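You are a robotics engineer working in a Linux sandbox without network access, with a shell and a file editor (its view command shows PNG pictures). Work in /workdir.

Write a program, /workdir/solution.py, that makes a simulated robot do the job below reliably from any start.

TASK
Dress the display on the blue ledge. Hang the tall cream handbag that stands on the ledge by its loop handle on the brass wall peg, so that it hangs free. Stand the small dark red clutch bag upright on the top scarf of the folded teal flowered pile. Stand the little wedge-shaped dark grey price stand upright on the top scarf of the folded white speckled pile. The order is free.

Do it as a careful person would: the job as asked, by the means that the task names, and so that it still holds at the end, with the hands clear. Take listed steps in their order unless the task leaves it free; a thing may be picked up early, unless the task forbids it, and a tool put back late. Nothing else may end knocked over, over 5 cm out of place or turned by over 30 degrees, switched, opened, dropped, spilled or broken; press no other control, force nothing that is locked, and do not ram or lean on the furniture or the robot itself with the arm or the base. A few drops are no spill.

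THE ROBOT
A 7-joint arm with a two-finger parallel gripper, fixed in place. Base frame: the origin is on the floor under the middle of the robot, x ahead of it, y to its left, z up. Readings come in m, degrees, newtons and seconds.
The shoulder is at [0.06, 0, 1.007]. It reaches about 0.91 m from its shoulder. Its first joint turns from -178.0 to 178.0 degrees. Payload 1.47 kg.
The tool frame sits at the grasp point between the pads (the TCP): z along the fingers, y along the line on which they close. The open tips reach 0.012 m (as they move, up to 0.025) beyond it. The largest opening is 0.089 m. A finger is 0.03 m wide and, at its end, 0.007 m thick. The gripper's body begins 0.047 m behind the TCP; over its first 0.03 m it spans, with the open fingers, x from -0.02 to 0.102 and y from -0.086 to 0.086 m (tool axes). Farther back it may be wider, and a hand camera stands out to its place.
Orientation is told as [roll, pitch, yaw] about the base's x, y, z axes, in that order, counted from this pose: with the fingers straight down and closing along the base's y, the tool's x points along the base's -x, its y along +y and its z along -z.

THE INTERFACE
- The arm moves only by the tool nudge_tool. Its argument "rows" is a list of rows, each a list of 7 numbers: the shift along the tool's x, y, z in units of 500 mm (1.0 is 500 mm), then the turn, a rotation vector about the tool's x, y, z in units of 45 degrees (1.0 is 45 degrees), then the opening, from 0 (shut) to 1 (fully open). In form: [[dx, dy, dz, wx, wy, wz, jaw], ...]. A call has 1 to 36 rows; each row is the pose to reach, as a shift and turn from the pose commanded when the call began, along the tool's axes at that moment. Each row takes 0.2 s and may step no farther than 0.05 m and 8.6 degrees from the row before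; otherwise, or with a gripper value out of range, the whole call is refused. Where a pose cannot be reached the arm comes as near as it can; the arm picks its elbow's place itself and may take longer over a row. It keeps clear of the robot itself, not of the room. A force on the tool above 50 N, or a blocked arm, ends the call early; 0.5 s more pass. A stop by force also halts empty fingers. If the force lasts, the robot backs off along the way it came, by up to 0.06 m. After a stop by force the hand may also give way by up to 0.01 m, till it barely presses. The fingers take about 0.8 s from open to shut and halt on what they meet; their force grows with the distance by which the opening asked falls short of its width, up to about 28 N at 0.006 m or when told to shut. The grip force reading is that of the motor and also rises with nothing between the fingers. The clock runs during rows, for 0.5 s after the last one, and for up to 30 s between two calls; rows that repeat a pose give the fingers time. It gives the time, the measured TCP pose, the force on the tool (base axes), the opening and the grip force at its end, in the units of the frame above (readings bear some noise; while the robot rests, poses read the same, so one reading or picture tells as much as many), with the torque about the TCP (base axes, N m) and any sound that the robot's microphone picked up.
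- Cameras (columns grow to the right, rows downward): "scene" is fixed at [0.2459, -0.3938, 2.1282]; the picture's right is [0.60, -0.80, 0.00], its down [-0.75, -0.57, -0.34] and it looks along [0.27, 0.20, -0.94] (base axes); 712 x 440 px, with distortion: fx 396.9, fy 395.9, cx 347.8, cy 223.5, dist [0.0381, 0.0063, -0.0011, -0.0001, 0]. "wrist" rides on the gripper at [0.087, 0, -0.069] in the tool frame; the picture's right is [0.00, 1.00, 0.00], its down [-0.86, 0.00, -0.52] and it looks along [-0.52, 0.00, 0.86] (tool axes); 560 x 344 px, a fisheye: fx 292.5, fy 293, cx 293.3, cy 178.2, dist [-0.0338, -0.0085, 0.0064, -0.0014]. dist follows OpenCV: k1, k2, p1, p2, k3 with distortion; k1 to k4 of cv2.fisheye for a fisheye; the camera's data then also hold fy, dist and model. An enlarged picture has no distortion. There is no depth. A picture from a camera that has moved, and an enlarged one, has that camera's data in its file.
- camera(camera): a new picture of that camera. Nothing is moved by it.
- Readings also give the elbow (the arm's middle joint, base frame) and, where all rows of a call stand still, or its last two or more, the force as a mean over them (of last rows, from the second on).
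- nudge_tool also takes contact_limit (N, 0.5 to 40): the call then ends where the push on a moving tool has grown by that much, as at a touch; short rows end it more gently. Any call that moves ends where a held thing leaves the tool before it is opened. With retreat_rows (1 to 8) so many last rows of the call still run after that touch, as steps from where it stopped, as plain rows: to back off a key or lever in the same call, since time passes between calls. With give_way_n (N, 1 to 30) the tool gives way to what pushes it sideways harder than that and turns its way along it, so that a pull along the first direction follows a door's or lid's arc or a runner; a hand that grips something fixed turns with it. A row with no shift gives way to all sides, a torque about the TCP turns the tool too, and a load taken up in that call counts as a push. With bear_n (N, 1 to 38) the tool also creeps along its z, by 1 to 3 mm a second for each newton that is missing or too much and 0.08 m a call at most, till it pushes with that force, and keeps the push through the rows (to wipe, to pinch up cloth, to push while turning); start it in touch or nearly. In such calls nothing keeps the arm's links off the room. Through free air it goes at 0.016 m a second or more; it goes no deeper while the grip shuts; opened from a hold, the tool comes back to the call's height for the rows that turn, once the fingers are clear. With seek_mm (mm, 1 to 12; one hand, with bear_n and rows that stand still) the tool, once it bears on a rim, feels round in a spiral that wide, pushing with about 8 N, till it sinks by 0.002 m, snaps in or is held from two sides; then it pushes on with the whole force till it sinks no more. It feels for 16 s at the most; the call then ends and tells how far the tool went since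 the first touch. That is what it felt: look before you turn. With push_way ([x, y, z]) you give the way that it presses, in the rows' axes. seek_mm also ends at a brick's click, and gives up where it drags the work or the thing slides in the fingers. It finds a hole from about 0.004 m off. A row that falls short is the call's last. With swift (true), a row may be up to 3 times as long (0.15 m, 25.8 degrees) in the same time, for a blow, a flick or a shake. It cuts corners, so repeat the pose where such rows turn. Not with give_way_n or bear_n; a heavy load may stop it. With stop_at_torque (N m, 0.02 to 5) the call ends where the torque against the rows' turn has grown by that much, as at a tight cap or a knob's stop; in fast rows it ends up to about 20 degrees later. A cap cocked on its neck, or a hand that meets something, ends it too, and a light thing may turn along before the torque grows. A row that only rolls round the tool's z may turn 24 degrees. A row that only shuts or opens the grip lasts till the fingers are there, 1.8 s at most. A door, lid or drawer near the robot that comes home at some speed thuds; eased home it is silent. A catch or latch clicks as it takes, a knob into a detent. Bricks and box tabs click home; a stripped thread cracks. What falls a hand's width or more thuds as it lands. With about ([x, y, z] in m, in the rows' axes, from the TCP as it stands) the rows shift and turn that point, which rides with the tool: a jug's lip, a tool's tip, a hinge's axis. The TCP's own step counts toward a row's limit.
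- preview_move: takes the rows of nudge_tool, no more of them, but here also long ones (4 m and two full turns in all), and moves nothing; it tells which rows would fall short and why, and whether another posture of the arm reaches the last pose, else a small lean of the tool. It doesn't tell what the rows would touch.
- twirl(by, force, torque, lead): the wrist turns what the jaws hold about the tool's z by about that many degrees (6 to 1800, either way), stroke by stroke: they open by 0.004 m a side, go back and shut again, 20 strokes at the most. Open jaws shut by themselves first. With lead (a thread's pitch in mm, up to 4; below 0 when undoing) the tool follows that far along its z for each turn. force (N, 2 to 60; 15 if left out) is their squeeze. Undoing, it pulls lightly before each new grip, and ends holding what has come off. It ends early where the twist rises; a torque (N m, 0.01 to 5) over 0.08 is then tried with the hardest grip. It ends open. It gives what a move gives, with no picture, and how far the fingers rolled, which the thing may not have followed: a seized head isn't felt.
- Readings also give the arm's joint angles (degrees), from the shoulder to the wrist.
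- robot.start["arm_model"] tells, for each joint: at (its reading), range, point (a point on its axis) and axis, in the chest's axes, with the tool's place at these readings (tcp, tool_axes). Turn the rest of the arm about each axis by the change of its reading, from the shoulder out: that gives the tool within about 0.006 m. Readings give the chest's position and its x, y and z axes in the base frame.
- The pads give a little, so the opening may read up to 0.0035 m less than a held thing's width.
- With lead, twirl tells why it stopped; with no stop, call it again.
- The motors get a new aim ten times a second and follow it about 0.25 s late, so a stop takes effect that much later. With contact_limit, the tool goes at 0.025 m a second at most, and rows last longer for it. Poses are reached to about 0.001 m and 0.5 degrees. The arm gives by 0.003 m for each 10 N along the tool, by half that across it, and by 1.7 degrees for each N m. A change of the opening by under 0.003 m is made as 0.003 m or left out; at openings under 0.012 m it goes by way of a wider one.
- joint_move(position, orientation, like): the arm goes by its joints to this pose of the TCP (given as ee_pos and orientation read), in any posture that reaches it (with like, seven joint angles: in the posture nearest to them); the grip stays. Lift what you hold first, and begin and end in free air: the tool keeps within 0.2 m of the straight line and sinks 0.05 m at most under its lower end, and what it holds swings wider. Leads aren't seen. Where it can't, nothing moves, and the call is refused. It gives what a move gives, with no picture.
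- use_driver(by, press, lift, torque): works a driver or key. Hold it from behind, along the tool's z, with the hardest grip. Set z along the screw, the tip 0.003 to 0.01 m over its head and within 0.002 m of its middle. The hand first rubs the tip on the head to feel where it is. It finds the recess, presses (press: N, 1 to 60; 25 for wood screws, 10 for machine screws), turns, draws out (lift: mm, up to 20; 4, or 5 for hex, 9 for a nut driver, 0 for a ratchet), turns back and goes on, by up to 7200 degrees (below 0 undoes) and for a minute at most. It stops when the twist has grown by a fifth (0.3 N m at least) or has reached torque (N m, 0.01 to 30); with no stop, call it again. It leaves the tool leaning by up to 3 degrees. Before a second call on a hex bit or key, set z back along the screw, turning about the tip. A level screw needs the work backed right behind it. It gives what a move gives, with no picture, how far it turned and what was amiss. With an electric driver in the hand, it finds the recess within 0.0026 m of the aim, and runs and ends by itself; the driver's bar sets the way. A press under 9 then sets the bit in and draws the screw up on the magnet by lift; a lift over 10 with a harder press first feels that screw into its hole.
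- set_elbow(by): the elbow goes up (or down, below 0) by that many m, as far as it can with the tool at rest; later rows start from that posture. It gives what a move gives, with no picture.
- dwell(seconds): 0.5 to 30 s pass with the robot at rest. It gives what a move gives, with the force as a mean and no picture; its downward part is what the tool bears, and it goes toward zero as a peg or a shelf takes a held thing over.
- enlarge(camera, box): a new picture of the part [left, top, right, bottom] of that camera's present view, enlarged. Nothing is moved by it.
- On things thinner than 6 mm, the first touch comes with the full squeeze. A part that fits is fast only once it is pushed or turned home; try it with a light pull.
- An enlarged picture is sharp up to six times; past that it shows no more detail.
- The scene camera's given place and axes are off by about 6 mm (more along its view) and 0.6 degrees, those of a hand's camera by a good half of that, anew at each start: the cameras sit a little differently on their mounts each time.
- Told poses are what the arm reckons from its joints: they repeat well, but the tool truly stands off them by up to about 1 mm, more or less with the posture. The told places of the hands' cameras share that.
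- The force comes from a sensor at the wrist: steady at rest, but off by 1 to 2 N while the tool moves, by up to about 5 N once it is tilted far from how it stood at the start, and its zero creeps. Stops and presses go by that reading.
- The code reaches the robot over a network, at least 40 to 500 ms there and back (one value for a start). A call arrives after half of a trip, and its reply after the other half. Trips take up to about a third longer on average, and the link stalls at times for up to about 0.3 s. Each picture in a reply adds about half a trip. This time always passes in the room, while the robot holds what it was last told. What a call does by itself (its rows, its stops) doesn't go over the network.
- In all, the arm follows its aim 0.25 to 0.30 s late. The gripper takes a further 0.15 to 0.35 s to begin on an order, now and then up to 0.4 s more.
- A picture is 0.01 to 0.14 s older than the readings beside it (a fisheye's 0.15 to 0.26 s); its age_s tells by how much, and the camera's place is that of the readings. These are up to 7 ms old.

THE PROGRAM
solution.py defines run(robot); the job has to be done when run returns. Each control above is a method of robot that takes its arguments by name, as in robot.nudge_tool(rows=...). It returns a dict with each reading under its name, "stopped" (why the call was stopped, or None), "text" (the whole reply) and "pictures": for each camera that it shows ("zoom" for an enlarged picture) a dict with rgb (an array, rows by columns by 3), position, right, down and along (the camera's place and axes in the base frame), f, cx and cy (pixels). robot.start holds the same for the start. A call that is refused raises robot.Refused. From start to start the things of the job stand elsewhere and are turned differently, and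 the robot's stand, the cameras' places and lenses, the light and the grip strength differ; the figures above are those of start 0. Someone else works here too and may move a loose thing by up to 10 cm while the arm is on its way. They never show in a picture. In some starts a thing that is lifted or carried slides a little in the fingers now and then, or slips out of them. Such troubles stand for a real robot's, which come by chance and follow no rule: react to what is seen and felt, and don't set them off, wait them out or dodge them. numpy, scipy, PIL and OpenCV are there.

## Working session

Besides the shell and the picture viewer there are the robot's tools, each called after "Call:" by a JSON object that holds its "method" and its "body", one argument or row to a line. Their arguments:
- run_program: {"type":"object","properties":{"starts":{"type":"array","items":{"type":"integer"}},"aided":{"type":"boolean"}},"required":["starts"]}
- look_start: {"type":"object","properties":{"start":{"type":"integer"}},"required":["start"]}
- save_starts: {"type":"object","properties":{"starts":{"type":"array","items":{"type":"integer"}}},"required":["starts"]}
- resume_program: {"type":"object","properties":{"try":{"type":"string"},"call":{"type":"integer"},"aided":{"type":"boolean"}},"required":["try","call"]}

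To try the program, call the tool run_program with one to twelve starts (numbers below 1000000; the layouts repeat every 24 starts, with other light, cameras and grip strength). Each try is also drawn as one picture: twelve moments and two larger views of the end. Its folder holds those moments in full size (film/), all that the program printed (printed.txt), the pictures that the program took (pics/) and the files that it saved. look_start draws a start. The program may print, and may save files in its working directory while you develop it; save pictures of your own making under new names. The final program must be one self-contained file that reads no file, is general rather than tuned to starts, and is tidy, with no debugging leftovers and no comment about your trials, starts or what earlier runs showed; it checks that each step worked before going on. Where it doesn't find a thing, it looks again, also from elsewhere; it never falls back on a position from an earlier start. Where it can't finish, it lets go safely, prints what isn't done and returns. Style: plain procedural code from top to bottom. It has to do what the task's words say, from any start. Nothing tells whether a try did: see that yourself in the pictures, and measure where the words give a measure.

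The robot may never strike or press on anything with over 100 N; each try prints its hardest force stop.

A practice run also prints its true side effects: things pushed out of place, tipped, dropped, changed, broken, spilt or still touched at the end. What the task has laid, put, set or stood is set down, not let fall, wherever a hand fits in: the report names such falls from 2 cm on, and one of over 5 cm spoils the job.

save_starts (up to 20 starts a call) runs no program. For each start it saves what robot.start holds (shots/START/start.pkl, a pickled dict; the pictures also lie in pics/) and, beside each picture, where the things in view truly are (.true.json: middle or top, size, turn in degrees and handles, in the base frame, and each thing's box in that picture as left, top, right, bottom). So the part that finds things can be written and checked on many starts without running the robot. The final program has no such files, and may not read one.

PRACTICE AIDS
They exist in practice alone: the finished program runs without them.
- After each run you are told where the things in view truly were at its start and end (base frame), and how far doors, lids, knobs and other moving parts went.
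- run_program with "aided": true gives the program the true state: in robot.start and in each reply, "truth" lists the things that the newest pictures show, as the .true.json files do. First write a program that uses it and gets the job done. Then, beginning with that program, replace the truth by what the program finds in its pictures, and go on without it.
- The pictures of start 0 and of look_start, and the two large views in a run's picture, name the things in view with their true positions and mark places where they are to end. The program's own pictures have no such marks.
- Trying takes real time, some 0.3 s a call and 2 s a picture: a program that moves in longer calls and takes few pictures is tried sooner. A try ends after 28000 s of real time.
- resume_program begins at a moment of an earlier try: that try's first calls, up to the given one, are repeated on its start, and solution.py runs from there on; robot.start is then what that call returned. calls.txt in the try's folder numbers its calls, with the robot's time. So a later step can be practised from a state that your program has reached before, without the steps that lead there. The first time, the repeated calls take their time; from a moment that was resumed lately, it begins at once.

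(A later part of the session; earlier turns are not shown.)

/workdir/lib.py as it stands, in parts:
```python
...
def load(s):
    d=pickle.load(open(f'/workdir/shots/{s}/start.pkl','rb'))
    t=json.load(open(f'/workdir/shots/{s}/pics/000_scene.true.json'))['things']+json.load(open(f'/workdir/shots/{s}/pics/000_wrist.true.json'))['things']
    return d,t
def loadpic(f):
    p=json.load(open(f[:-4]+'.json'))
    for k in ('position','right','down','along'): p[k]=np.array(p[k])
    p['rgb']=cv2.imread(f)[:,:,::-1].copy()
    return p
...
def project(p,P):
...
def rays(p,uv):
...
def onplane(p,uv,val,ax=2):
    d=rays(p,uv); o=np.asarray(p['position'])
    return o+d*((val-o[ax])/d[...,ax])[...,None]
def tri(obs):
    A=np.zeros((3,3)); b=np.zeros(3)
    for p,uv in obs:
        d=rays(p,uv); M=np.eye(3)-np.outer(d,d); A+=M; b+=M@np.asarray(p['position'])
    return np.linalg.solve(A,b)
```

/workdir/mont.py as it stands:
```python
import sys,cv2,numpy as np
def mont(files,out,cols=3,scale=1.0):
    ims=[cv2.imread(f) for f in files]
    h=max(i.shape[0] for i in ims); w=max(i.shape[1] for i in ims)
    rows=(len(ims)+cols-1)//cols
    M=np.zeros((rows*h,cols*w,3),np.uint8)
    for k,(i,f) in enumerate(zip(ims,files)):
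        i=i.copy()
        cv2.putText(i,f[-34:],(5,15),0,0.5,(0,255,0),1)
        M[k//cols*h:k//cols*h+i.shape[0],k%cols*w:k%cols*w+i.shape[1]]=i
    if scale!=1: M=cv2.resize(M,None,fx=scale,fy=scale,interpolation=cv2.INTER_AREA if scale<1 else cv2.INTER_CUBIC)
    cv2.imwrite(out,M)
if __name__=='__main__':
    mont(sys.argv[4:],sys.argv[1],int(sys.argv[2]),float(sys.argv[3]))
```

View /workdir/v/a.png

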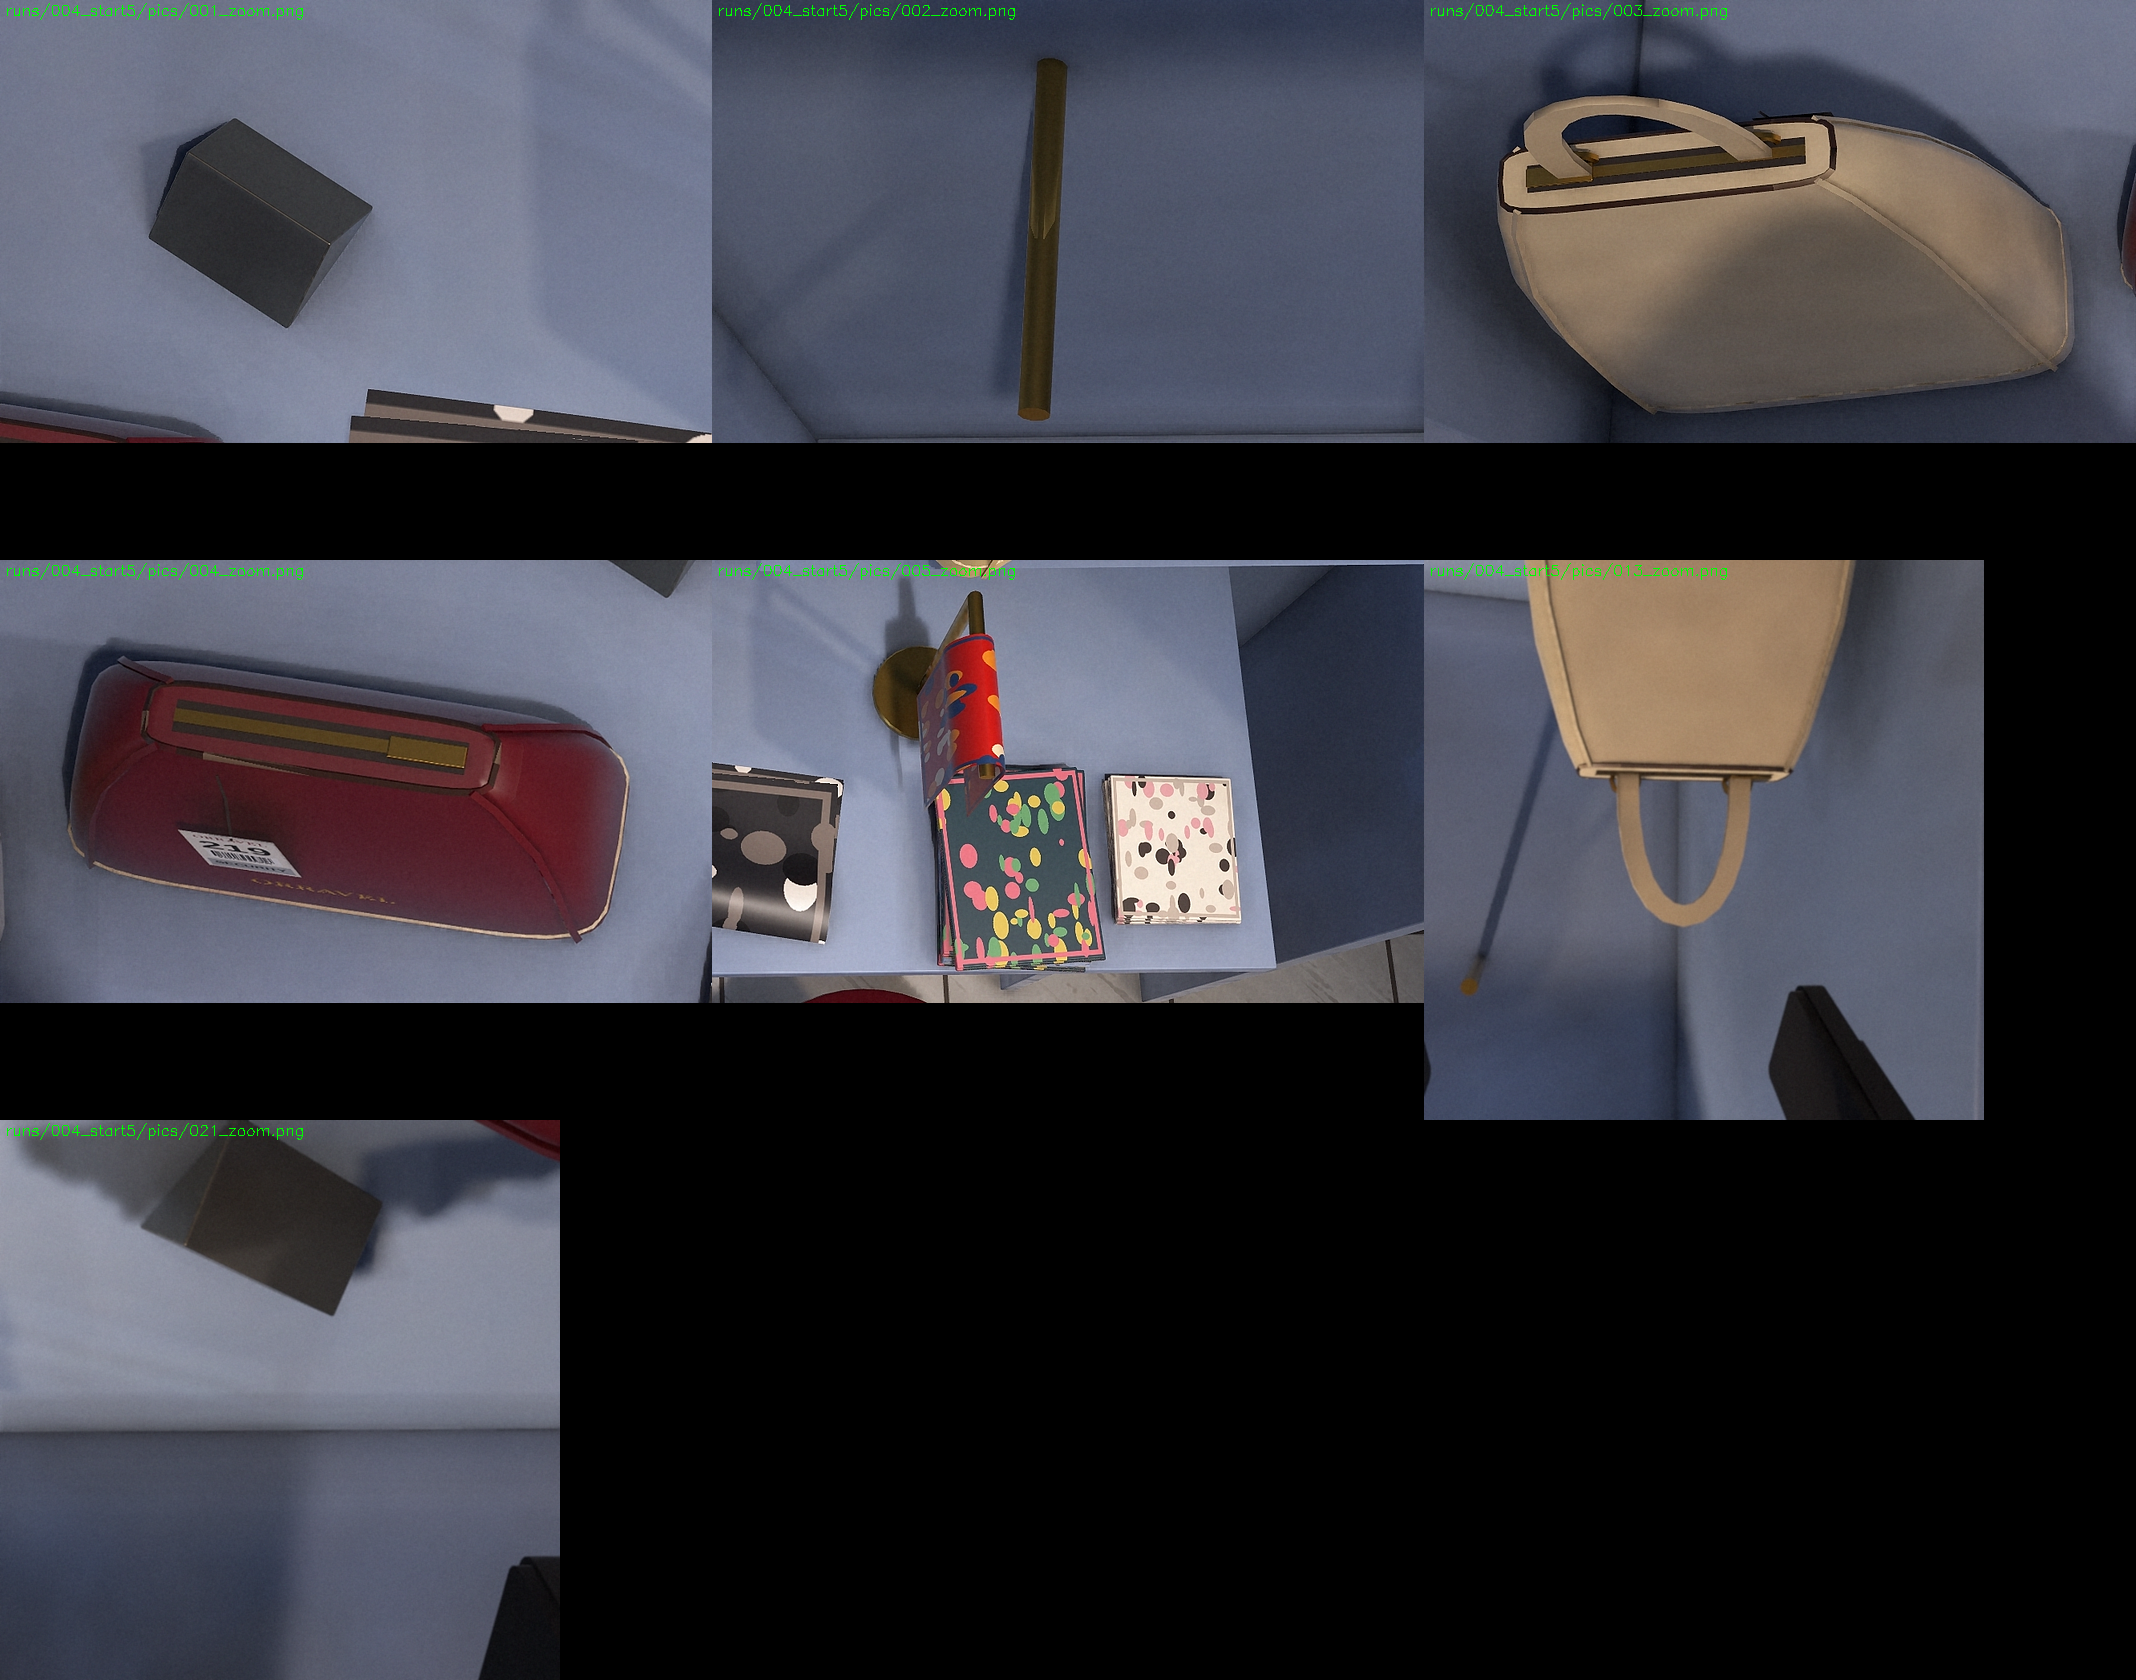

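View /workdir/v/b.png

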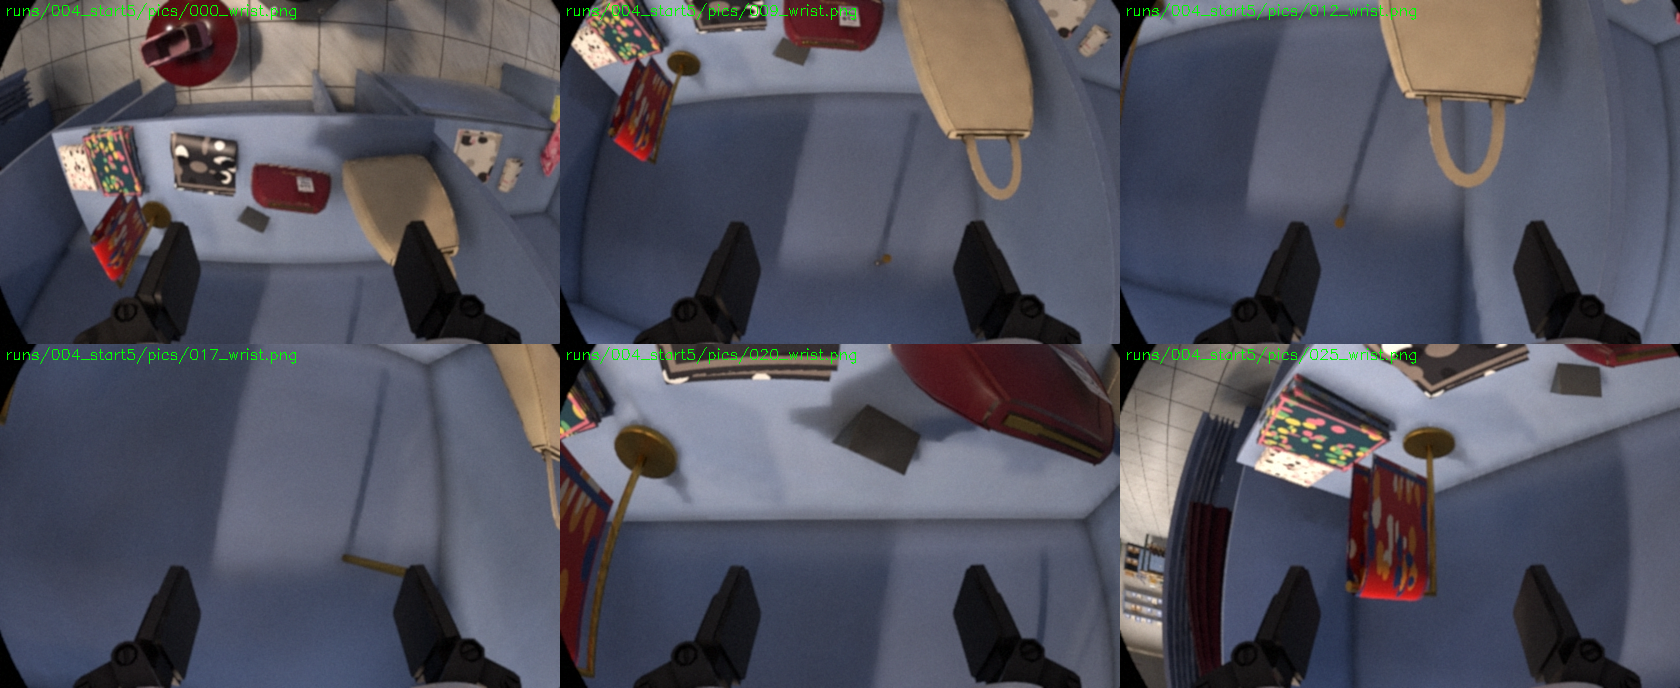

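View /workdir/runs/004_start5/film.png

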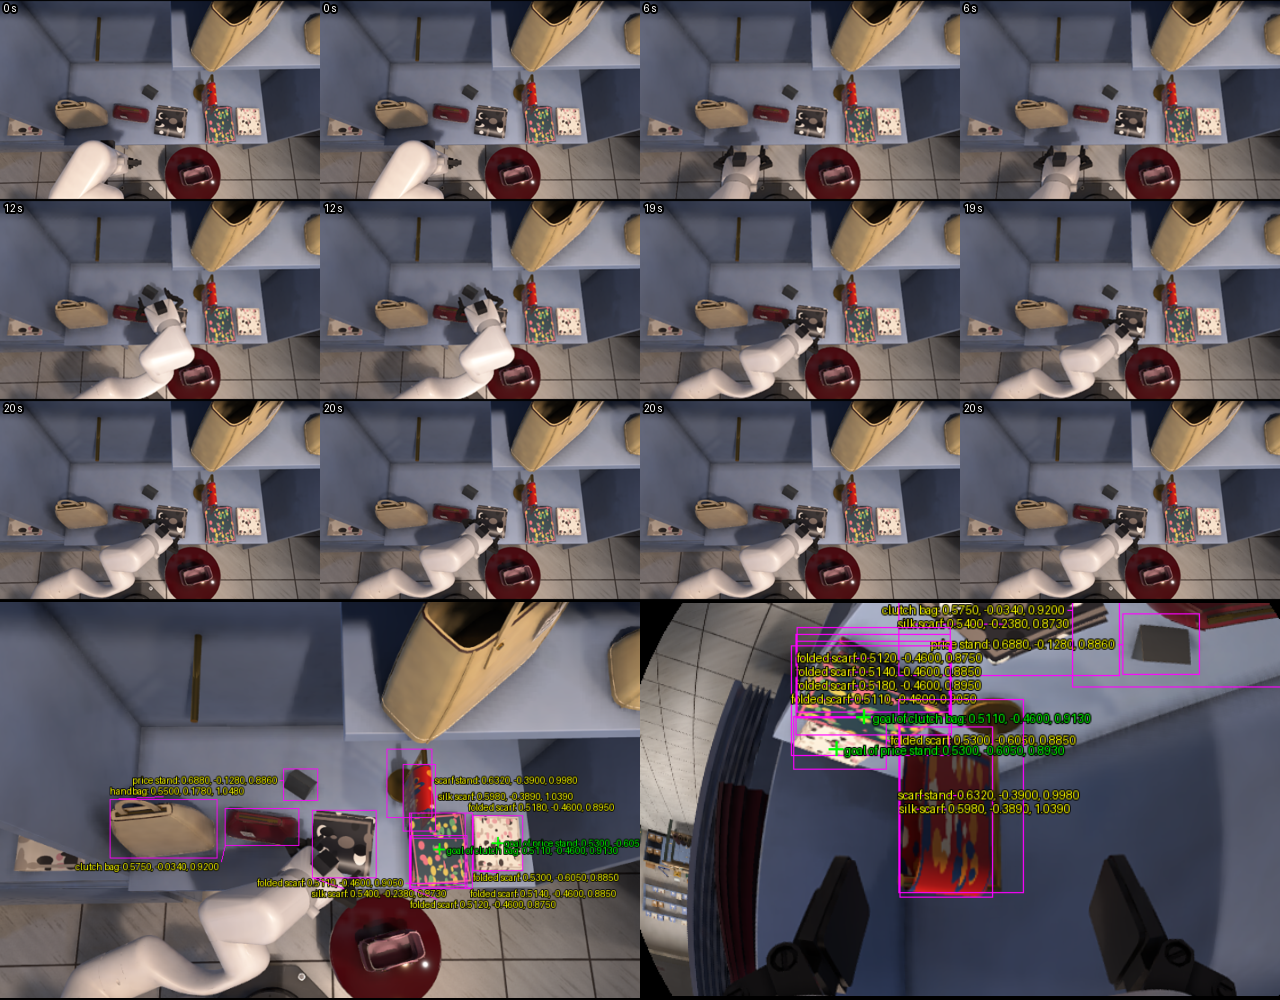

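```bash
cd /workdir && python3 - <<'E'
from lib import *
np.set_printoptions(precision=4,suppress=True)
D='runs/004_start5/pics/'
def local(p,uv,c,yaw,off=0):
    a=np.radians(yaw); e=np.array([np.cos(a),np.sin(a),0]); n=np.array([-e[1],e[0],0])
    d=rays(p,uv); o=p['position']; t=((np.array(c)+off*n-o)@n)/(d@n); P=o+d*t[:,None]-c
    return np.c_[P@e,P[:,2]]
p=loadpic(D+'013_zoom.png')
c=np.array([0.55,0.178,0.87])
pts=np.array([[1683,926],[1683,905],[1617,790],[1638,790],[1728,790],[1749,790],[1626,860],[1646,855],[1718,860],[1738,860],[1650,905],[1715,905],[1578,770],[1792,772],[1535,640],[1845,620]])-[1424,560]
print(np.c_[pts,local(p,pts,c,96)])
# wedge
z=loadpic(D+'001_zoom.png'); w=loadpic(D+'021_zoom.png')
B=onplane(z,[[149,237],[288,328],[373,208],[235,118]],0.87); print(B, np.linalg.norm(B-np.roll(B,1,0),axis=1), B.mean(0))
T=onplane(z,[[187,153],[330,244]],0.902); print(T)
a=np.radians(55); Rm=np.array([[np.cos(a),np.sin(a)],[-np.sin(a),np.cos(a)]])
print((B[:,:2]-B.mean(0)[:2])@Rm.T,(T[:,:2]-B.mean(0)[:2])@Rm.T)
print('wrist',onplane(w,[[141,106],[381,83]],0.87),onplane(w,[[187,126],[333,195]],0.902))
# peg
s=loadpic(D+'002_zoom.png'); w9=loadpic(D+'009_wrist.png'); w17=loadpic(D+'017_wrist.png')
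print('peg tip',tri([(s,[1034-712,413]),(p,[1470-1424,987-560]),(w9,[886-560,259])]))
print('peg root',tri([(s,[1052-712,65]),(w17,[345,558-344])]), onplane(s,[[1034-712,413],[1052-712,65]],1.28))
# clutch
k=loadpic(D+'004_zoom.png'); 
a=np.radians(-99); Rm=np.array([[np.cos(a),np.sin(a)],[-np.sin(a),np.cos(a)]])
T=onplane(k,np.array([[150,685],[145,738],[500,740],[490,790]])-[0,560],0.97); print((T[:,:2]-[0.575,-0.034])@Rm.T)
T=onplane(k,np.array([[70,830],[95,868],[560,938],[612,905],[628,775],[600,740]])-[0,560],0.872); print((T[:,:2]-[0.575,-0.034])@Rm.T)
k=loadpic(D+'003_zoom.png'); a=np.radians(96); Rm=np.array([[np.cos(a),np.sin(a)],[-np.sin(a),np.cos(a)]])
T=onplane(k,np.array([[1500,160],[1510,212],[1835,165],[1825,118]])-[1424,0],1.14); print((T[:,:2]-[0.55,0.178])@Rm.T)
w20=loadpic(D+'020_wrist.png'); print('wall',onplane(w20,np.array([[700,519],[850,520],[1085,518]])-[560,344],0.87))
sc=loadpic(D+'026_scene.png'); print('shelf',onplane(sc,[[384,146],[700,143]],1.527),onplane(sc,[[384,154]],1.50))
E
```

```text
[[259.     366.      -0.       0.3534]
 [259.     345.      -0.0001   0.3418]
 [193.     230.      -0.0373   0.2789]
 [214.     230.      -0.0257   0.2786]
 [304.     230.       0.0248   0.2776]
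 [325.     230.       0.0368   0.2774]
 [202.     300.      -0.0321   0.3171]
 [222.     295.      -0.021    0.3142]
 [294.     300.       0.0195   0.3166]
 [314.     300.       0.0309   0.3165]
 [226.     345.      -0.0186   0.3418]
 [291.     345.       0.0181   0.3417]
 [154.     210.      -0.0587   0.2685]
 [368.     212.       0.0615   0.2668]
 [111.      80.      -0.0821   0.1994]
 [421.      60.       0.0911   0.1812]]
[[ 0.6814 -0.0836  0.87  ]
 [ 0.6445 -0.1377  0.87  ]
 [ 0.6929 -0.1708  0.87  ]
 [ 0.7301 -0.1169  0.87  ]] [0.059  0.0655 0.0587 0.0656] [ 0.6872 -0.1272  0.87  ]
[[ 0.7052 -0.0996  0.902 ]
 [ 0.6687 -0.1541  0.902 ]]
[[ 0.0324  0.0298]
 [-0.0331  0.029 ]
 [-0.0325 -0.0296]
 [ 0.0331 -0.0292]] [[ 0.033   0.0011]
 [-0.0326 -0.0002]]
wrist [[ 0.6919 -0.1699  0.87  ]
 [ 0.6814 -0.0858  0.87  ]] [[ 0.6678 -0.1528  0.902 ]
 [ 0.7027 -0.102   0.902 ]]
peg tip [0.6826 0.0516 1.2771]
peg root [0.856  0.0534 1.277 ] [[0.6813 0.0534 1.28  ]
 [0.8529 0.0545 1.28  ]]
[[-0.0555  0.0065]
 [-0.0538 -0.0102]
 [ 0.0536  0.0058]
 [ 0.0532 -0.0101]]
[[-0.0904 -0.0239]
 [-0.0799 -0.0351]
 [ 0.0748 -0.0348]
 [ 0.0899 -0.0214]
 [ 0.0881  0.0225]
 [ 0.077   0.0328]]
[[ 0.0638 -0.0066]
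 [ 0.0604  0.0133]
 [-0.0574  0.0085]
 [-0.0545 -0.0096]]
wall [[ 0.8396 -0.3843  0.87  ]
 [ 0.8454 -0.1544  0.87  ]
 [ 0.8393  0.2715  0.87  ]]
shelf [[ 0.554  -0.2003  1.527 ]
 [ 0.5547 -0.56    1.527 ]] [[ 0.5549 -0.2019  1.5   ]]
```

```bash
cd /workdir && cat > kin.py <<'E'
import numpy as np
from scipy.spatial.transform import Rotation as Rot
R0=np.diag([-1.,1,-1])
ARM={}
def set_arm(start):
    m=start['arm_model']; c=np.array(start['chest position']); A=np.array(start['chest axes']).T
    ax=np.array(m['axis'])@A.T; ax/=np.linalg.norm(ax,axis=1,keepdims=True)
    ARM.update(at=np.radians(m['at']),lim=np.radians(m['range']),point=np.array(m['point'])@A.T+c,axis=ax,tcp=A@m['tcp']+c,R=Rot.from_matrix(A@np.array(m['tool_axes']).T).as_matrix())
def fk(q):
    q=np.atleast_2d(q); n=len(q); R=np.tile(np.eye(3),(n,1,1)); t=np.zeros((n,3)); P=[];A=[]
    for j in range(7):
        p=R@ARM['point'][j]+t; P.append(p); A.append(R@ARM['axis'][j])
        R=R@Rot.from_rotvec(np.outer(q[:,j]-ARM['at'][j],ARM['axis'][j])).as_matrix()
        t=p-R@ARM['point'][j]
    return R@ARM['tcp']+t,R@ARM['R'],np.stack(P,1),np.stack(A,1)
def ik(p,R,q,iters=60):
    q=np.atleast_2d(q).copy()
    for _ in range(iters):
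        t,T,P,A=fk(q)
        e=np.c_[p-t,0.3*Rot.from_matrix(R@T.transpose(0,2,1)).as_rotvec()]
        J=np.concatenate([np.cross(A,t[:,None]-P),0.3*A],2)
        d=(J@np.linalg.solve(J.transpose(0,2,1)@J+1e-4*np.eye(6),e[...,None]))[...,0]
        d/=np.maximum(1,np.abs(d).max(1,keepdims=True)/0.3)
        q=np.clip(q+d,ARM['lim'][:,0]+0.05,ARM['lim'][:,1]-0.05)
    return q,np.linalg.norm(e,axis=1)
def pose(r):
    return np.array(r['ee_pos']), Rot.from_euler('xyz',r['orientation'],degrees=True).as_matrix()@R0
def tool(yaw,lean,roll=0):
    return Rot.from_euler('ZY',[yaw,-lean],degrees=True).as_matrix()@R0@Rot.from_euler('z',roll,degrees=True).as_matrix()
def rpy(R): return [float(x) for x in Rot.from_matrix(R@R0).as_euler('xyz',degrees=True)]
E
python3 - <<'E'
from lib import *
from kin import *
np.set_printoptions(precision=3,suppress=True,linewidth=150)
d,t=load(5); set_arm(d); print(d['joint angles'])
p,R,P,A=fk(np.zeros(7)); print(p,R,P,A,sep='\n')
p,R,P,A=fk(np.radians([-104.3, -69.6, 45.3, 129.4, 60.6, 70.1, 155.2])); print(p,rpy(R[0]),P[0,3])
for roll in (0,180):
  for q7 in (-170,0,170):
    q,e=ik(np.array([0.38,-0.15,1.15]),tool(-20,30,roll),np.radians([-20,0,0,60,0,40,q7])); print(roll,np.degrees(q),e)
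for s in range(0,40,4): print(load(s)[0]['joint angles'])
E
```

```text
[-50.7, -14.6, 27.4, 58.2, 9.4, 134.4, 162.6]
[[-0.041  0.     1.889]]
[[[-1.  0. -0.]
  [-0. -1.  0.]
  [-0.  0.  1.]]]
[[[ 0.06  -0.     1.007]
  [ 0.06  -0.     1.007]
  [ 0.06  -0.     1.3  ]
  [ 0.113 -0.     1.3  ]
  [ 0.035 -0.     1.642]
  [ 0.035 -0.     1.642]
  [-0.041 -0.     1.739]]]
[[[ 0.  0.  1.]
  [-0.  1.  0.]
  [-0. -0.  1.]
  [-0.  1.  0.]
  [-0. -0.  1.]
  [-0.  1.  0.]
  [-0.  0.  1.]]]
[[ 0.449 -0.2    1.151]] [0.1742358988793076, -40.08465944843381, -45.042670923863575] [0.161 0.244 1.144]
0 [[  -2.833  -48.976  -14.729  135.883  -14.996   62.348 -172.135]] [0.]
0 [[-44.456 -47.754  10.499 135.754  17.281  62.95  160.672]] [0.]
0 [[-26.622 -46.7    -0.332 136.275   3.678  60.665 172.135]] [0.]
180 [[-42.475 -47.495   9.314 135.827  15.785  62.543 -18.09 ]] [0.]
180 [[-21.755 -46.801  -3.375 136.283  -0.118  60.558  -4.693]] [0.]
180 [[ -1.088 -49.302 -15.741 135.787 -16.374  62.698   9.002]] [0.]
[98.8, -25.6, -41.8, 55.9, -26.9, 140.7, -141.6]
[-56.7, -7.2, -2.8, 53.6, -0.5, 133.6, 120.2]
[89.6, -20.7, -40.4, 56.9, -19.8, 137.4, -143.8]
[42.2, 9.6, -5.4, 31.7, 1.4, 138.9, -141.9]
[-55.8, -7.8, -0.7, 54.3, -0.1, 133.5, 123.5]
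[83.0, -16.4, -35.9, 57.2, -13.7, 135.2, -141.7]
[-23.6, -10.3, -11.3, 56.5, -2.7, 133.5, 143.4]
[-46.8, -13.7, 22.5, 58.4, 7.4, 134.0, 160.2]
[-36.1, -9.3, -7.8, 55.7, -1.6, 133.5, 135.2]
[-19.0, -10.1, -17.4, 55.9, -4.1, 133.7, 141.0]
```

```bash
cd /workdir && cat kin.py > solution.py && cat >> solution.py <<'E'
import pickle,time
LOG=[]
def go(robot,r,p,R,jaw=1.0,parts=1):
    for part in range(parts):
        p0,Ra=pose(r); f=1/(parts-part)
        d=f*Ra.T@(np.array(p)-p0); w=f*Rot.from_matrix(Ra.T@R).as_rotvec()
        n=int(max(np.linalg.norm(d)/0.04,np.degrees(np.linalg.norm(w))/7,1))+1
        rows=[[float(x) for x in [*(d*k/n/0.5),*(np.degrees(w)*k/n/45),jaw]] for k in range(1,n+1)]
        q0=r['joint angles']; t0=r['clock']
        r=robot.nudge_tool(rows=rows)
        q=np.radians(q0)
        for k in range(1,11):
            q,e=ik(p0+Ra@d*k/10,Ra@Rot.from_rotvec(w*k/10).as_matrix(),q,4)
        print('nudge',n,round(r['clock']-t0,1),r['ee_pos'],r['stopped'],r['joint angles'],'minnorm',np.round(np.degrees(q[0]),1).tolist())
        LOG.append((q0,r['joint angles']))
    return r
def jm(robot,r,p,R,seed):
    q,e=ik(np.array(p),R,np.radians(seed)); t0=r['clock']
    try:
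        r=robot.joint_move(position=list(p),orientation=rpy(R),like=[float(x) for x in np.degrees(q[0])])
        print('jm',round(r['clock']-t0,1),r['ee_pos'],r['joint angles'],'wanted',np.round(np.degrees(q[0]),1).tolist(),e)
    except robot.Refused as ex: print('refused',ex)
    return r
def run(robot):
    r=robot.start; set_arm(r)
    r=jm(robot,r,[0.32,-0.1,1.35],tool(-20,0,180),[-20,-10,0,57,0,133,0])
    print(r['text'])
    r=jm(robot,r,[0.42,-0.1,1.35],tool(-10,70,180),[-20,-40,0,100,0,50,0])
    robot.camera(camera='wrist');robot.camera(camera='scene')
    r=go(robot,r,[0.45,-0.35,1.25],tool(-30,45,180),parts=2)
    robot.camera(camera='wrist');robot.camera(camera='scene')
    r=go(robot,r,[0.53,-0.6,1.0],tool(-50,30,180),parts=3)
    robot.camera(camera='wrist');robot.camera(camera='scene')
    r=go(robot,r,[0.45,-0.35,1.2],tool(-30,45,180),parts=2)
    r=go(robot,r,[0.55,-0.2,1.25],tool(0,70,180),parts=2)
    r=go(robot,r,[0.55,-0.05,1.30],tool(55,90,180),parts=3)
    robot.camera(camera='wrist');robot.camera(camera='scene')
    robot.enlarge(camera='scene',box=[230,150,490,312])
    r=go(robot,r,[0.55,-0.05,1.30],tool(55,90,180),jaw=0.0)
    print(r['text'])
    robot.enlarge(camera='scene',box=[230,150,490,312])
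    robot.camera(camera='wrist')
    r=go(robot,r,[0.55,-0.05,1.30],tool(55,90,90),jaw=0.0,parts=2)
    robot.enlarge(camera='scene',box=[230,150,490,312])
    r=robot.set_elbow(by=-0.08); print(r['text'])
    r=go(robot,r,[0.5,-0.1,1.30],tool(55,90,90),jaw=0.0,parts=2)
E
```

```text
(no output)
```

Call:
{"method": "run_program", "body": {
  "starts": [5]
}}

```text
start 5: the program ran to its end; ended at 44 s after 32 calls; force stops 0; side effects: none; picture: runs/005_start5/film.png
truly, at the start (base frame, m): handbag middle [0.55, 0.178, 1.048], turned 96.0 degrees; brass scarf peg top [0.76, 0.05, 1.28], turned 0.0 degrees; price stand middle [0.688, -0.128, 0.886], turned 55.0 degrees; folded scarf middle [0.53, -0.605, 0.885], turned -2.0 degrees; clutch bag middle [0.575, -0.034, 0.92], turned -99.0 degrees; folded scarf middle [0.511, -0.46, 0.905], turned 4.0 degrees
truly, at the end (base frame, m): handbag middle [0.55, 0.178, 1.048], turned 96.0 degrees; brass scarf peg top [0.76, 0.05, 1.28], turned 0.0 degrees; price stand middle [0.688, -0.128, 0.886], turned 55.0 degrees; folded scarf middle [0.53, -0.605, 0.885], turned -2.0 degrees; clutch bag middle [0.575, -0.034, 0.92], turned -99.0 degrees; folded scarf middle [0.511, -0.46, 0.905], turned 4.0 degrees; silk scarf middle [0.598, -0.389, 1.039], its own corners [[0.545, -0.408, 0.956], [0.645, -0.406, 0.954], [0.651, -0.37, 0.958], [0.551, -0.372, 0.957]], 14% lying open; tote bag middle [0.63, -0.35, 1.664], turned -49.0 degrees; silk scarf middle [0.54, -0.238, 0.873], its own corners [[0.597, -0.316, 0.87], [0.6, -0.315, 0.87], [0.596, -0.31, 0.871], [0.593, -0.31, 0.871]], 30% lying open
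0.4753, 1.0997] None [-31.6, 6.6, -18.2, 103.2, 14.1, 34.1, -17.7] minnorm [-32.0, 6.4, -18.0, 103.3, 14.8, 34.4, -18.7]
nudge 5 2.1 [0.4485, -0.3495, 1.2005] None [-28.9, -21.1, -13.6, 119.2, 8.1, 37.5, -17.9] minnorm [-28.8, -20.8, -13.5, 119.0, 7.7, 37.5, -17.6]
nudge 3 2.3 [0.4996, -0.274, 1.2253] None [-16.7, -25.9, -15.8, 125.5, 24.3, 26.4, -35.1] minnorm [-14.6, -26.2, -17.6, 125.6, 22.4, 26.1, -33.8]
nudge 3 1.5 [0.5498, -0.2002, 1.2491] None [6.5, -27.8, -25.8, 126.6, 42.1, 16.6, -58.1] minnorm [6.9, -27.9, -26.0, 126.7, 42.6, 16.3, -58.4]
nudge 3 1.6 [0.5498, -0.1501, 1.2664] None [23.8, -34.1, -39.4, 124.2, 51.8, 27.6, -75.5] minnorm [23.1, -33.7, -38.9, 124.1, 51.7, 27.8, -75.0]
nudge 3 1.7 [0.5495, -0.1005, 1.2837] None [37.4, -36.9, -50.4, 119.4, 56.2, 41.9, -85.6] minnorm [37.6, -37.0, -50.5, 119.5, 56.4, 41.7, -85.9]
nudge 3 1.5 [0.5505, -0.0503, 1.2994] None [53.8, -38.0, -62.7, 112.6, 58.6, 56.2, -92.9] minnorm [53.9, -38.0, -62.7, 112.5, 58.3, 56.4, -92.8]
nudge 2 3.4 [0.5496, -0.0495, 1.3004] None [54.1, -38.0, -62.9, 112.3, 58.4, 56.8, -92.7] minnorm [53.9, -37.9, -62.7, 112.5, 58.4, 56.5, -92.8]
clock: 33.5
ee_pos: [0.5496, -0.0495, 1.3004]
orientation: [-128.9, 90.0, 106.4]
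ft_force: [1.6, -3.0, -4.6]
moment: [0.57, -0.41, 0.46]
opening: 0.0
grasp_force: 22.2
joint angles: [54.1, -38.0, -62.9, 112.3, 58.4, 56.8, -92.7]
elbow: [0.0031, -0.1579, 1.253]
joints allow a turn about the tool's z of: [270.0, -160.0]
chest position: [-0.0, -0.0001, 1.0069]
chest axes: [[1.0, 0.0, 0.0], [0.0, 1.0, 0.0], [0.0, 0.0, 1.0]]
nudge 7 3.4 [0.5501, -0.0498, 1.3002] None [58.9, -44.8, -62.5, 113.4, 50.6, 50.6, -133.8] minnorm [58.8, -44.5, -62.6, 113.2, 50.7, 51.0, -133.8]
nudge 7 2.3 [0.5504, -0.0495, 1.3003] None [66.1, -55.7, -61.4, 114.7, 35.1, 42.9, -169.4] minnorm [64.2, -52.8, -61.7, 114.5, 39.8, 44.7, -172.1]
clock: 41.4
ee_pos: [0.5502, -0.0492, 1.3003]
orientation: [89.8, 0.1, -35.0]
ft_force: [1.2, -2.9, -4.7]
moment: [0.57, -0.42, 0.4]
opening: 0.0
grasp_force: 22.2
joint angles: [77.1, -73.8, -58.9, 116.7, 2.3, 36.4, -147.1]
elbow: [0.043, -0.277, 1.1151]
chest position: [-0.0, -0.0001, 1.0069]
chest axes: [[1.0, 0.0, 0.0], [0.0, 1.0, 0.0], [0.0, 0.0, 1.0]]
nudge 2 1.3 [0.5251, -0.0749, 1.2997] None [72.6, -76.4, -57.6, 117.5, 2.2, 40.6, -146.8] minnorm [72.6, -76.4, -57.6, 117.6, 2.3, 40.5, -146.9]
nudge 2 1.3 [0.4998, -0.1, 1.2998] None [68.6, -79.0, -56.5, 117.7, 2.1, 45.0, -146.8] minnorm [68.5, -78.9, -56.5, 117.7, 2.3, 45.0, -146.5]
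```

```bash
cd /workdir && head -c 1800 runs/005_start5/printed.txt; ls runs/005_start5/pics/*.png | xargs -n1 basename | tr '\n' ' '; python3 mont.py v/a.png 2 0.9 runs/005_start5/pics/*zoom.png $(ls runs/005_start5/pics/*scene.png | tail -2 | head -1);  python3 mont.py v/b.png 3 0.9 runs/005_start5/pics/*wrist.png
```

```text
jm 4.2 [0.3203, -0.1004, 1.3501] [-26.5, -8.7, 3.9, 55.1, 1.1, 133.5, -2.2] wanted [-20.3, -8.6, -0.6, 55.0, -0.1, 133.6, -0.9] [1.41817745e-16]
clock: 4.2
ee_pos: [0.3203, -0.1004, 1.3501]
orientation: [-0.2, 0.0, 160.2]
ft_force: [-0.3, 0.1, -0.1]
moment: [-0.01, -0.03, 0.0]
opening: 0.089
grasp_force: 0.0
joint angles: [-26.5, -8.7, 3.9, 55.1, 1.1, 133.5, -2.2]
elbow: [0.0681, -0.0001, 1.3051]
chest position: [-0.0, -0.0001, 1.0069]
chest axes: [[1.0, 0.0, 0.0], [0.0, 1.0, 0.0], [0.0, 0.0, 1.0]]
refused it found no way there; nothing moved
nudge 4 3.0 [0.3838, -0.2253, 1.3009] None [-29.7, -21.1, -4.7, 88.8, 0.9, 90.1, -9.2] minnorm [-30.4, -21.2, -4.3, 89.2, 1.3, 89.7, -9.7]
nudge 4 1.9 [0.4512, -0.3498, 1.25] None [-29.6, -19.3, -12.6, 109.9, 7.1, 44.9, -16.4] minnorm [-30.2, -19.3, -12.3, 109.7, 7.7, 45.4, -16.6]
nudge 4 2.9 [0.4776, -0.4331, 1.166] None [-30.6, -3.4, -16.9, 105.1, 10.7, 39.1, -17.2] minnorm [-31.1, -3.5, -16.4, 105.1, 10.3, 39.2, -16.7]
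nudge 4 1.8 [0.5032, -0.517, 1.0829] None [-33.8, 16.3, -19.0, 92.3, 15.5, 38.4, -16.1] minnorm [-34.0, 16.2, -18.8, 92.5, 16.0, 38.2, -16.7]
nudge 4 1.9 [0.5307, -0.5992, 0.9998] None [-40.1, 39.7, -18.7, 68.5, 18.9, 44.1, -12.0] minnorm [-39.8, 39.8, -19.1, 68.5, 18.5, 44.1, -11.5]
nudge 5 3.7 [0.4915, -0.4753, 1.0997] None [-31.6, 6.6, -18.2, 103.2, 14.1, 34.1, -17.7] minnorm [-32.0, 6.4, -18.0, 103.3, 14.8, 34.4, -18.7]
nudge 5 2.1 [0.4485, -0.3495, 1.2005] None [-28.9, -21.1, -13.6, 119.2, 8.1, 37.5, -17.9] minnorm [-28.8, -20.8, -13.5, 119.0, 7.7, 37.5, -17.6]
nudge 3 2.3 [0.4996, -0.274, 1.2253] None [-16.7, -25.9, -15.8, 125.5, 24.3, 26.4, -35.1] minnorm [-14.6, -26.2, -17.6, 125.6, 22.4, 26.1, -33.8]
nudge 3 1.5 [0.5498, -0.2002, 1.2491] None [6.5, -27.8, -25.8, 126.6, 42.1, 16.6, -58.1] minnorm [6.9, -27000_scene.png 000_wrist.png 003_wrist.png 004_scene.png 007_wrist.png 008_scene.png 013_wrist.png 014_scene.png 024_wrist.png 025_scene.png 026_zoom.png 028_zoom.png 029_wrist.png 033_zoom.png 
```

View /workdir/v/a.png

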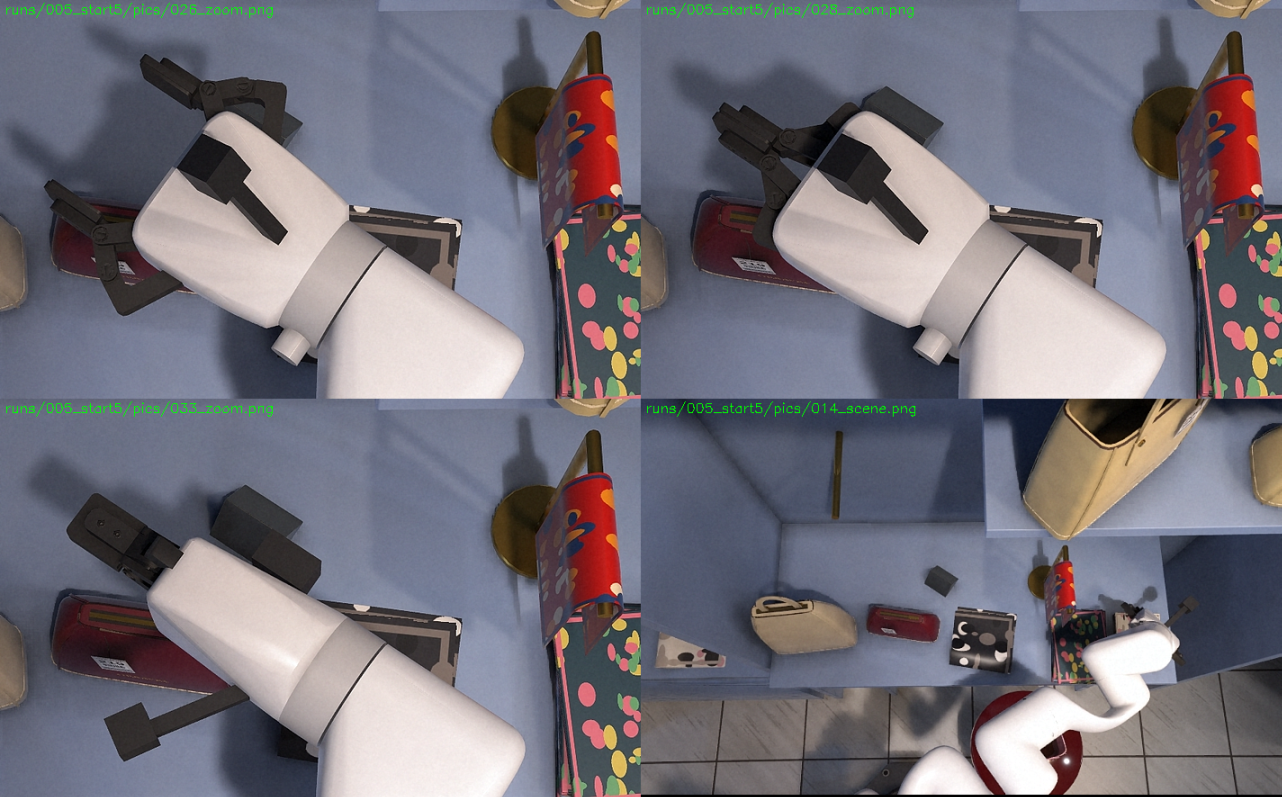

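View /workdir/v/b.png

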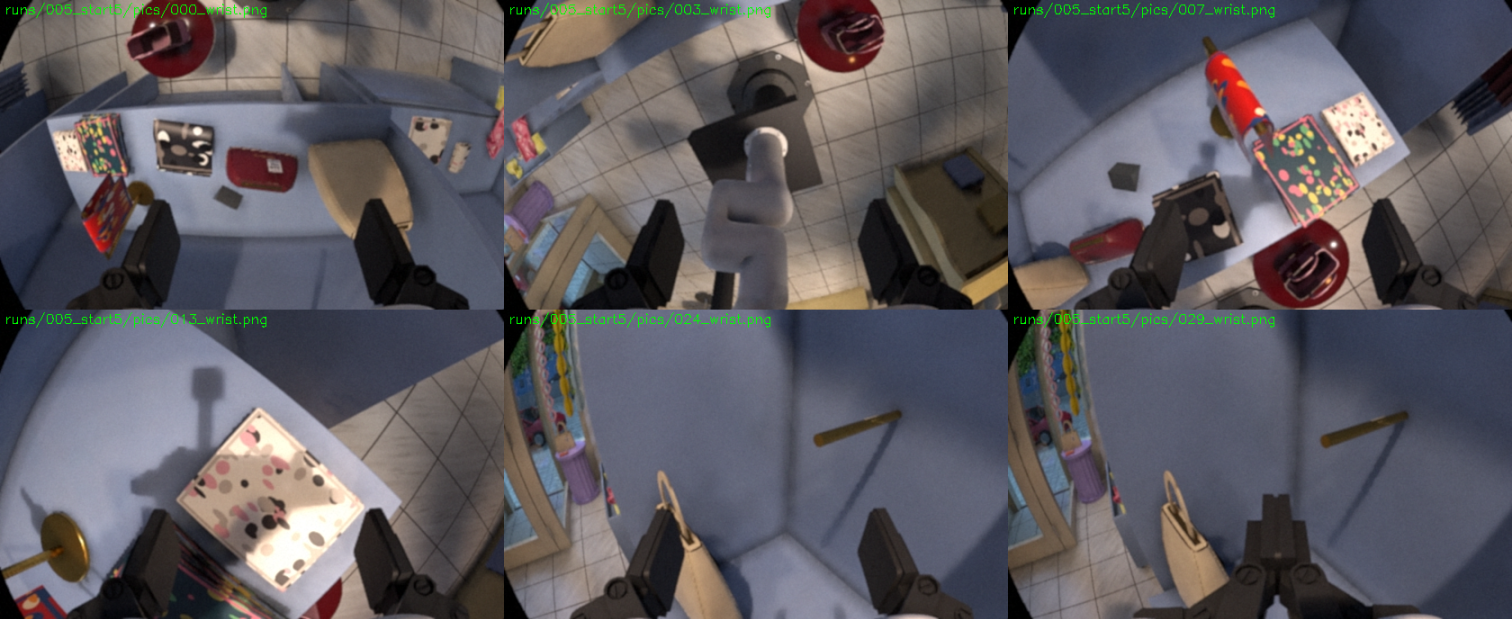

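```bash
cd /workdir && python3 - <<'E'
from lib import *
from kin import *
np.set_printoptions(precision=3,suppress=True,linewidth=150)
D='runs/005_start5/pics/'
d,t=load(5); set_arm(d)
def loc(f,pts,off,R,tcp):
    p=loadpic(D+f); P=onplane(p,np.array(pts)/0.9-off,1.30); print(f); print(np.c_[pts,(P-tcp)@R])
R=tool(55,90,180); tcp=np.array([0.5505,-0.0503,1.2994])
loc('026_zoom.png',[[140,68],[150,55],[47,195],[52,180],[200,85],[245,78],[285,85],[280,130],[122,315],[100,265],[215,112],[135,235],[350,207],[272,327],[385,248],[290,365],[524,350]],[0,0],R,tcp)
loc('028_zoom.png',[[712,128],[725,103],[745,107],[720,142],[790,132],[850,103],[758,228],[760,180]],[712,0],R,tcp)
loc('033_zoom.png',[[66,525],[97,493],[150,590],[192,538],[105,720],[115,762],[160,745],[145,703],[245,695],[355,625],[280,720]],[0,443],tool(55,90,90),tcp)
# mast
p7=load(7)[0]['pictures']['scene']; p2=load(2)[0]['pictures']['scene']; p15=load(15)[0]['pictures']['scene'];p0=load(0)[0]['pictures']['scene']
print('mast top',tri([(p7,np.array([85,465-396])/0.9),(p2,np.array([35,215])/0.9)]))
for z in (0.7,0.9,1.1,1.3): print(z,onplane(p0,[[10,338],[145,342]],z)[:,:2].ravel(),onplane(p15,np.array([[1290-1282,650-396],[1385-1282,765-396]])/0.9,z)[:,:2].ravel())
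E
python3 - <<'E'
import sys; sys.path.insert(0,'/workdir')
from lib import *
from kin import *
d,t=load(5); set_arm(d)
out=[]
for s in (2,15,31,7):
    d,t=load(s); set_arm(d); p=d['pictures']['scene']; im=p['rgb'][:,:,::-1].copy()
    tc,R,P,A=fk(np.radians(d['joint angles']))
    def ball(c,r,col):
        u=project(p,c); rr=r*p['f']/((c-p['position'])@p['along']); cv2.circle(im,tuple(int(x) for x in u),int(rr),col,1)
    for j in range(7):
        ball(P[0,j],0.05,(0,0,255)); 
        if j in(1,3,5): 
            a,b=project(p,[P[0,j],P[0,j]+0.1*A[0,j]]).astype(int); cv2.line(im,tuple(a),tuple(b),(0,255,0),2)
    out.append(im[20:420,0:380])
cv2.imwrite('/workdir/v/a.png',np.hstack(out))
E
```

```text
026_zoom.png
[[140.     68.      0.001   0.045   0.015]
 [150.     55.      0.001   0.056   0.015]
 [ 47.    195.      0.001  -0.054   0.013]
 [ 52.    180.      0.001  -0.045   0.016]
 [200.     85.      0.001   0.058  -0.023]
 [245.     78.      0.001   0.077  -0.043]
 [285.     85.      0.001   0.088  -0.066]
 [280.    130.      0.001   0.062  -0.081]
 [122.    315.      0.001  -0.088  -0.069]
 [100.    265.      0.001  -0.071  -0.04 ]
 [215.    112.      0.001   0.048  -0.041]
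 [135.    235.      0.001  -0.044  -0.046]
 [350.    207.      0.001   0.046  -0.144]
 [272.    327.      0.001  -0.042  -0.148]
 [385.    248.      0.001   0.037  -0.176]
 [290.    365.      0.001  -0.055  -0.17 ]
 [524.    350.      0.001   0.032  -0.279]]
028_zoom.png
[[712.    128.      0.001  -0.011   0.027]
 [725.    103.      0.001   0.006   0.03 ]
 [745.    107.      0.001   0.012   0.018]
 [720.    142.      0.001  -0.016   0.017]
 [790.    132.      0.001   0.014  -0.015]
 [850.    103.      0.001   0.051  -0.034]
 [758.    228.      0.001  -0.046  -0.035]
 [760.    180.      0.001  -0.021  -0.018]]
033_zoom.png
[[ 66.    525.      0.012   0.001   0.03 ]
 [ 97.    493.     -0.016   0.001   0.027]
 [150.    590.      0.016   0.001  -0.038]
 [192.    538.     -0.026   0.001  -0.039]
 [105.    720.      0.097   0.001  -0.063]
 [115.    762.      0.114   0.001  -0.083]
 [160.    745.      0.09    0.001  -0.099]
 [145.    703.      0.075   0.001  -0.077]
 [245.    695.      0.036   0.001  -0.124]
 [355.    625.     -0.038   0.001  -0.154]
 [280.    720.      0.037   0.001  -0.15 ]]
mast top [0.01  0.111 1.564]
0.7 [-0.361  0.573 -0.107  0.207] [-0.15   0.919 -0.116  0.182]
0.9 [-0.276  0.437 -0.058  0.122] [-0.127  0.651 -0.098  0.044]
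1.1 [-0.191  0.302 -0.008  0.038] [-0.103  0.382 -0.081 -0.095]
1.3 [-0.106  0.167  0.041 -0.046] [-0.08   0.114 -0.063 -0.234]
```

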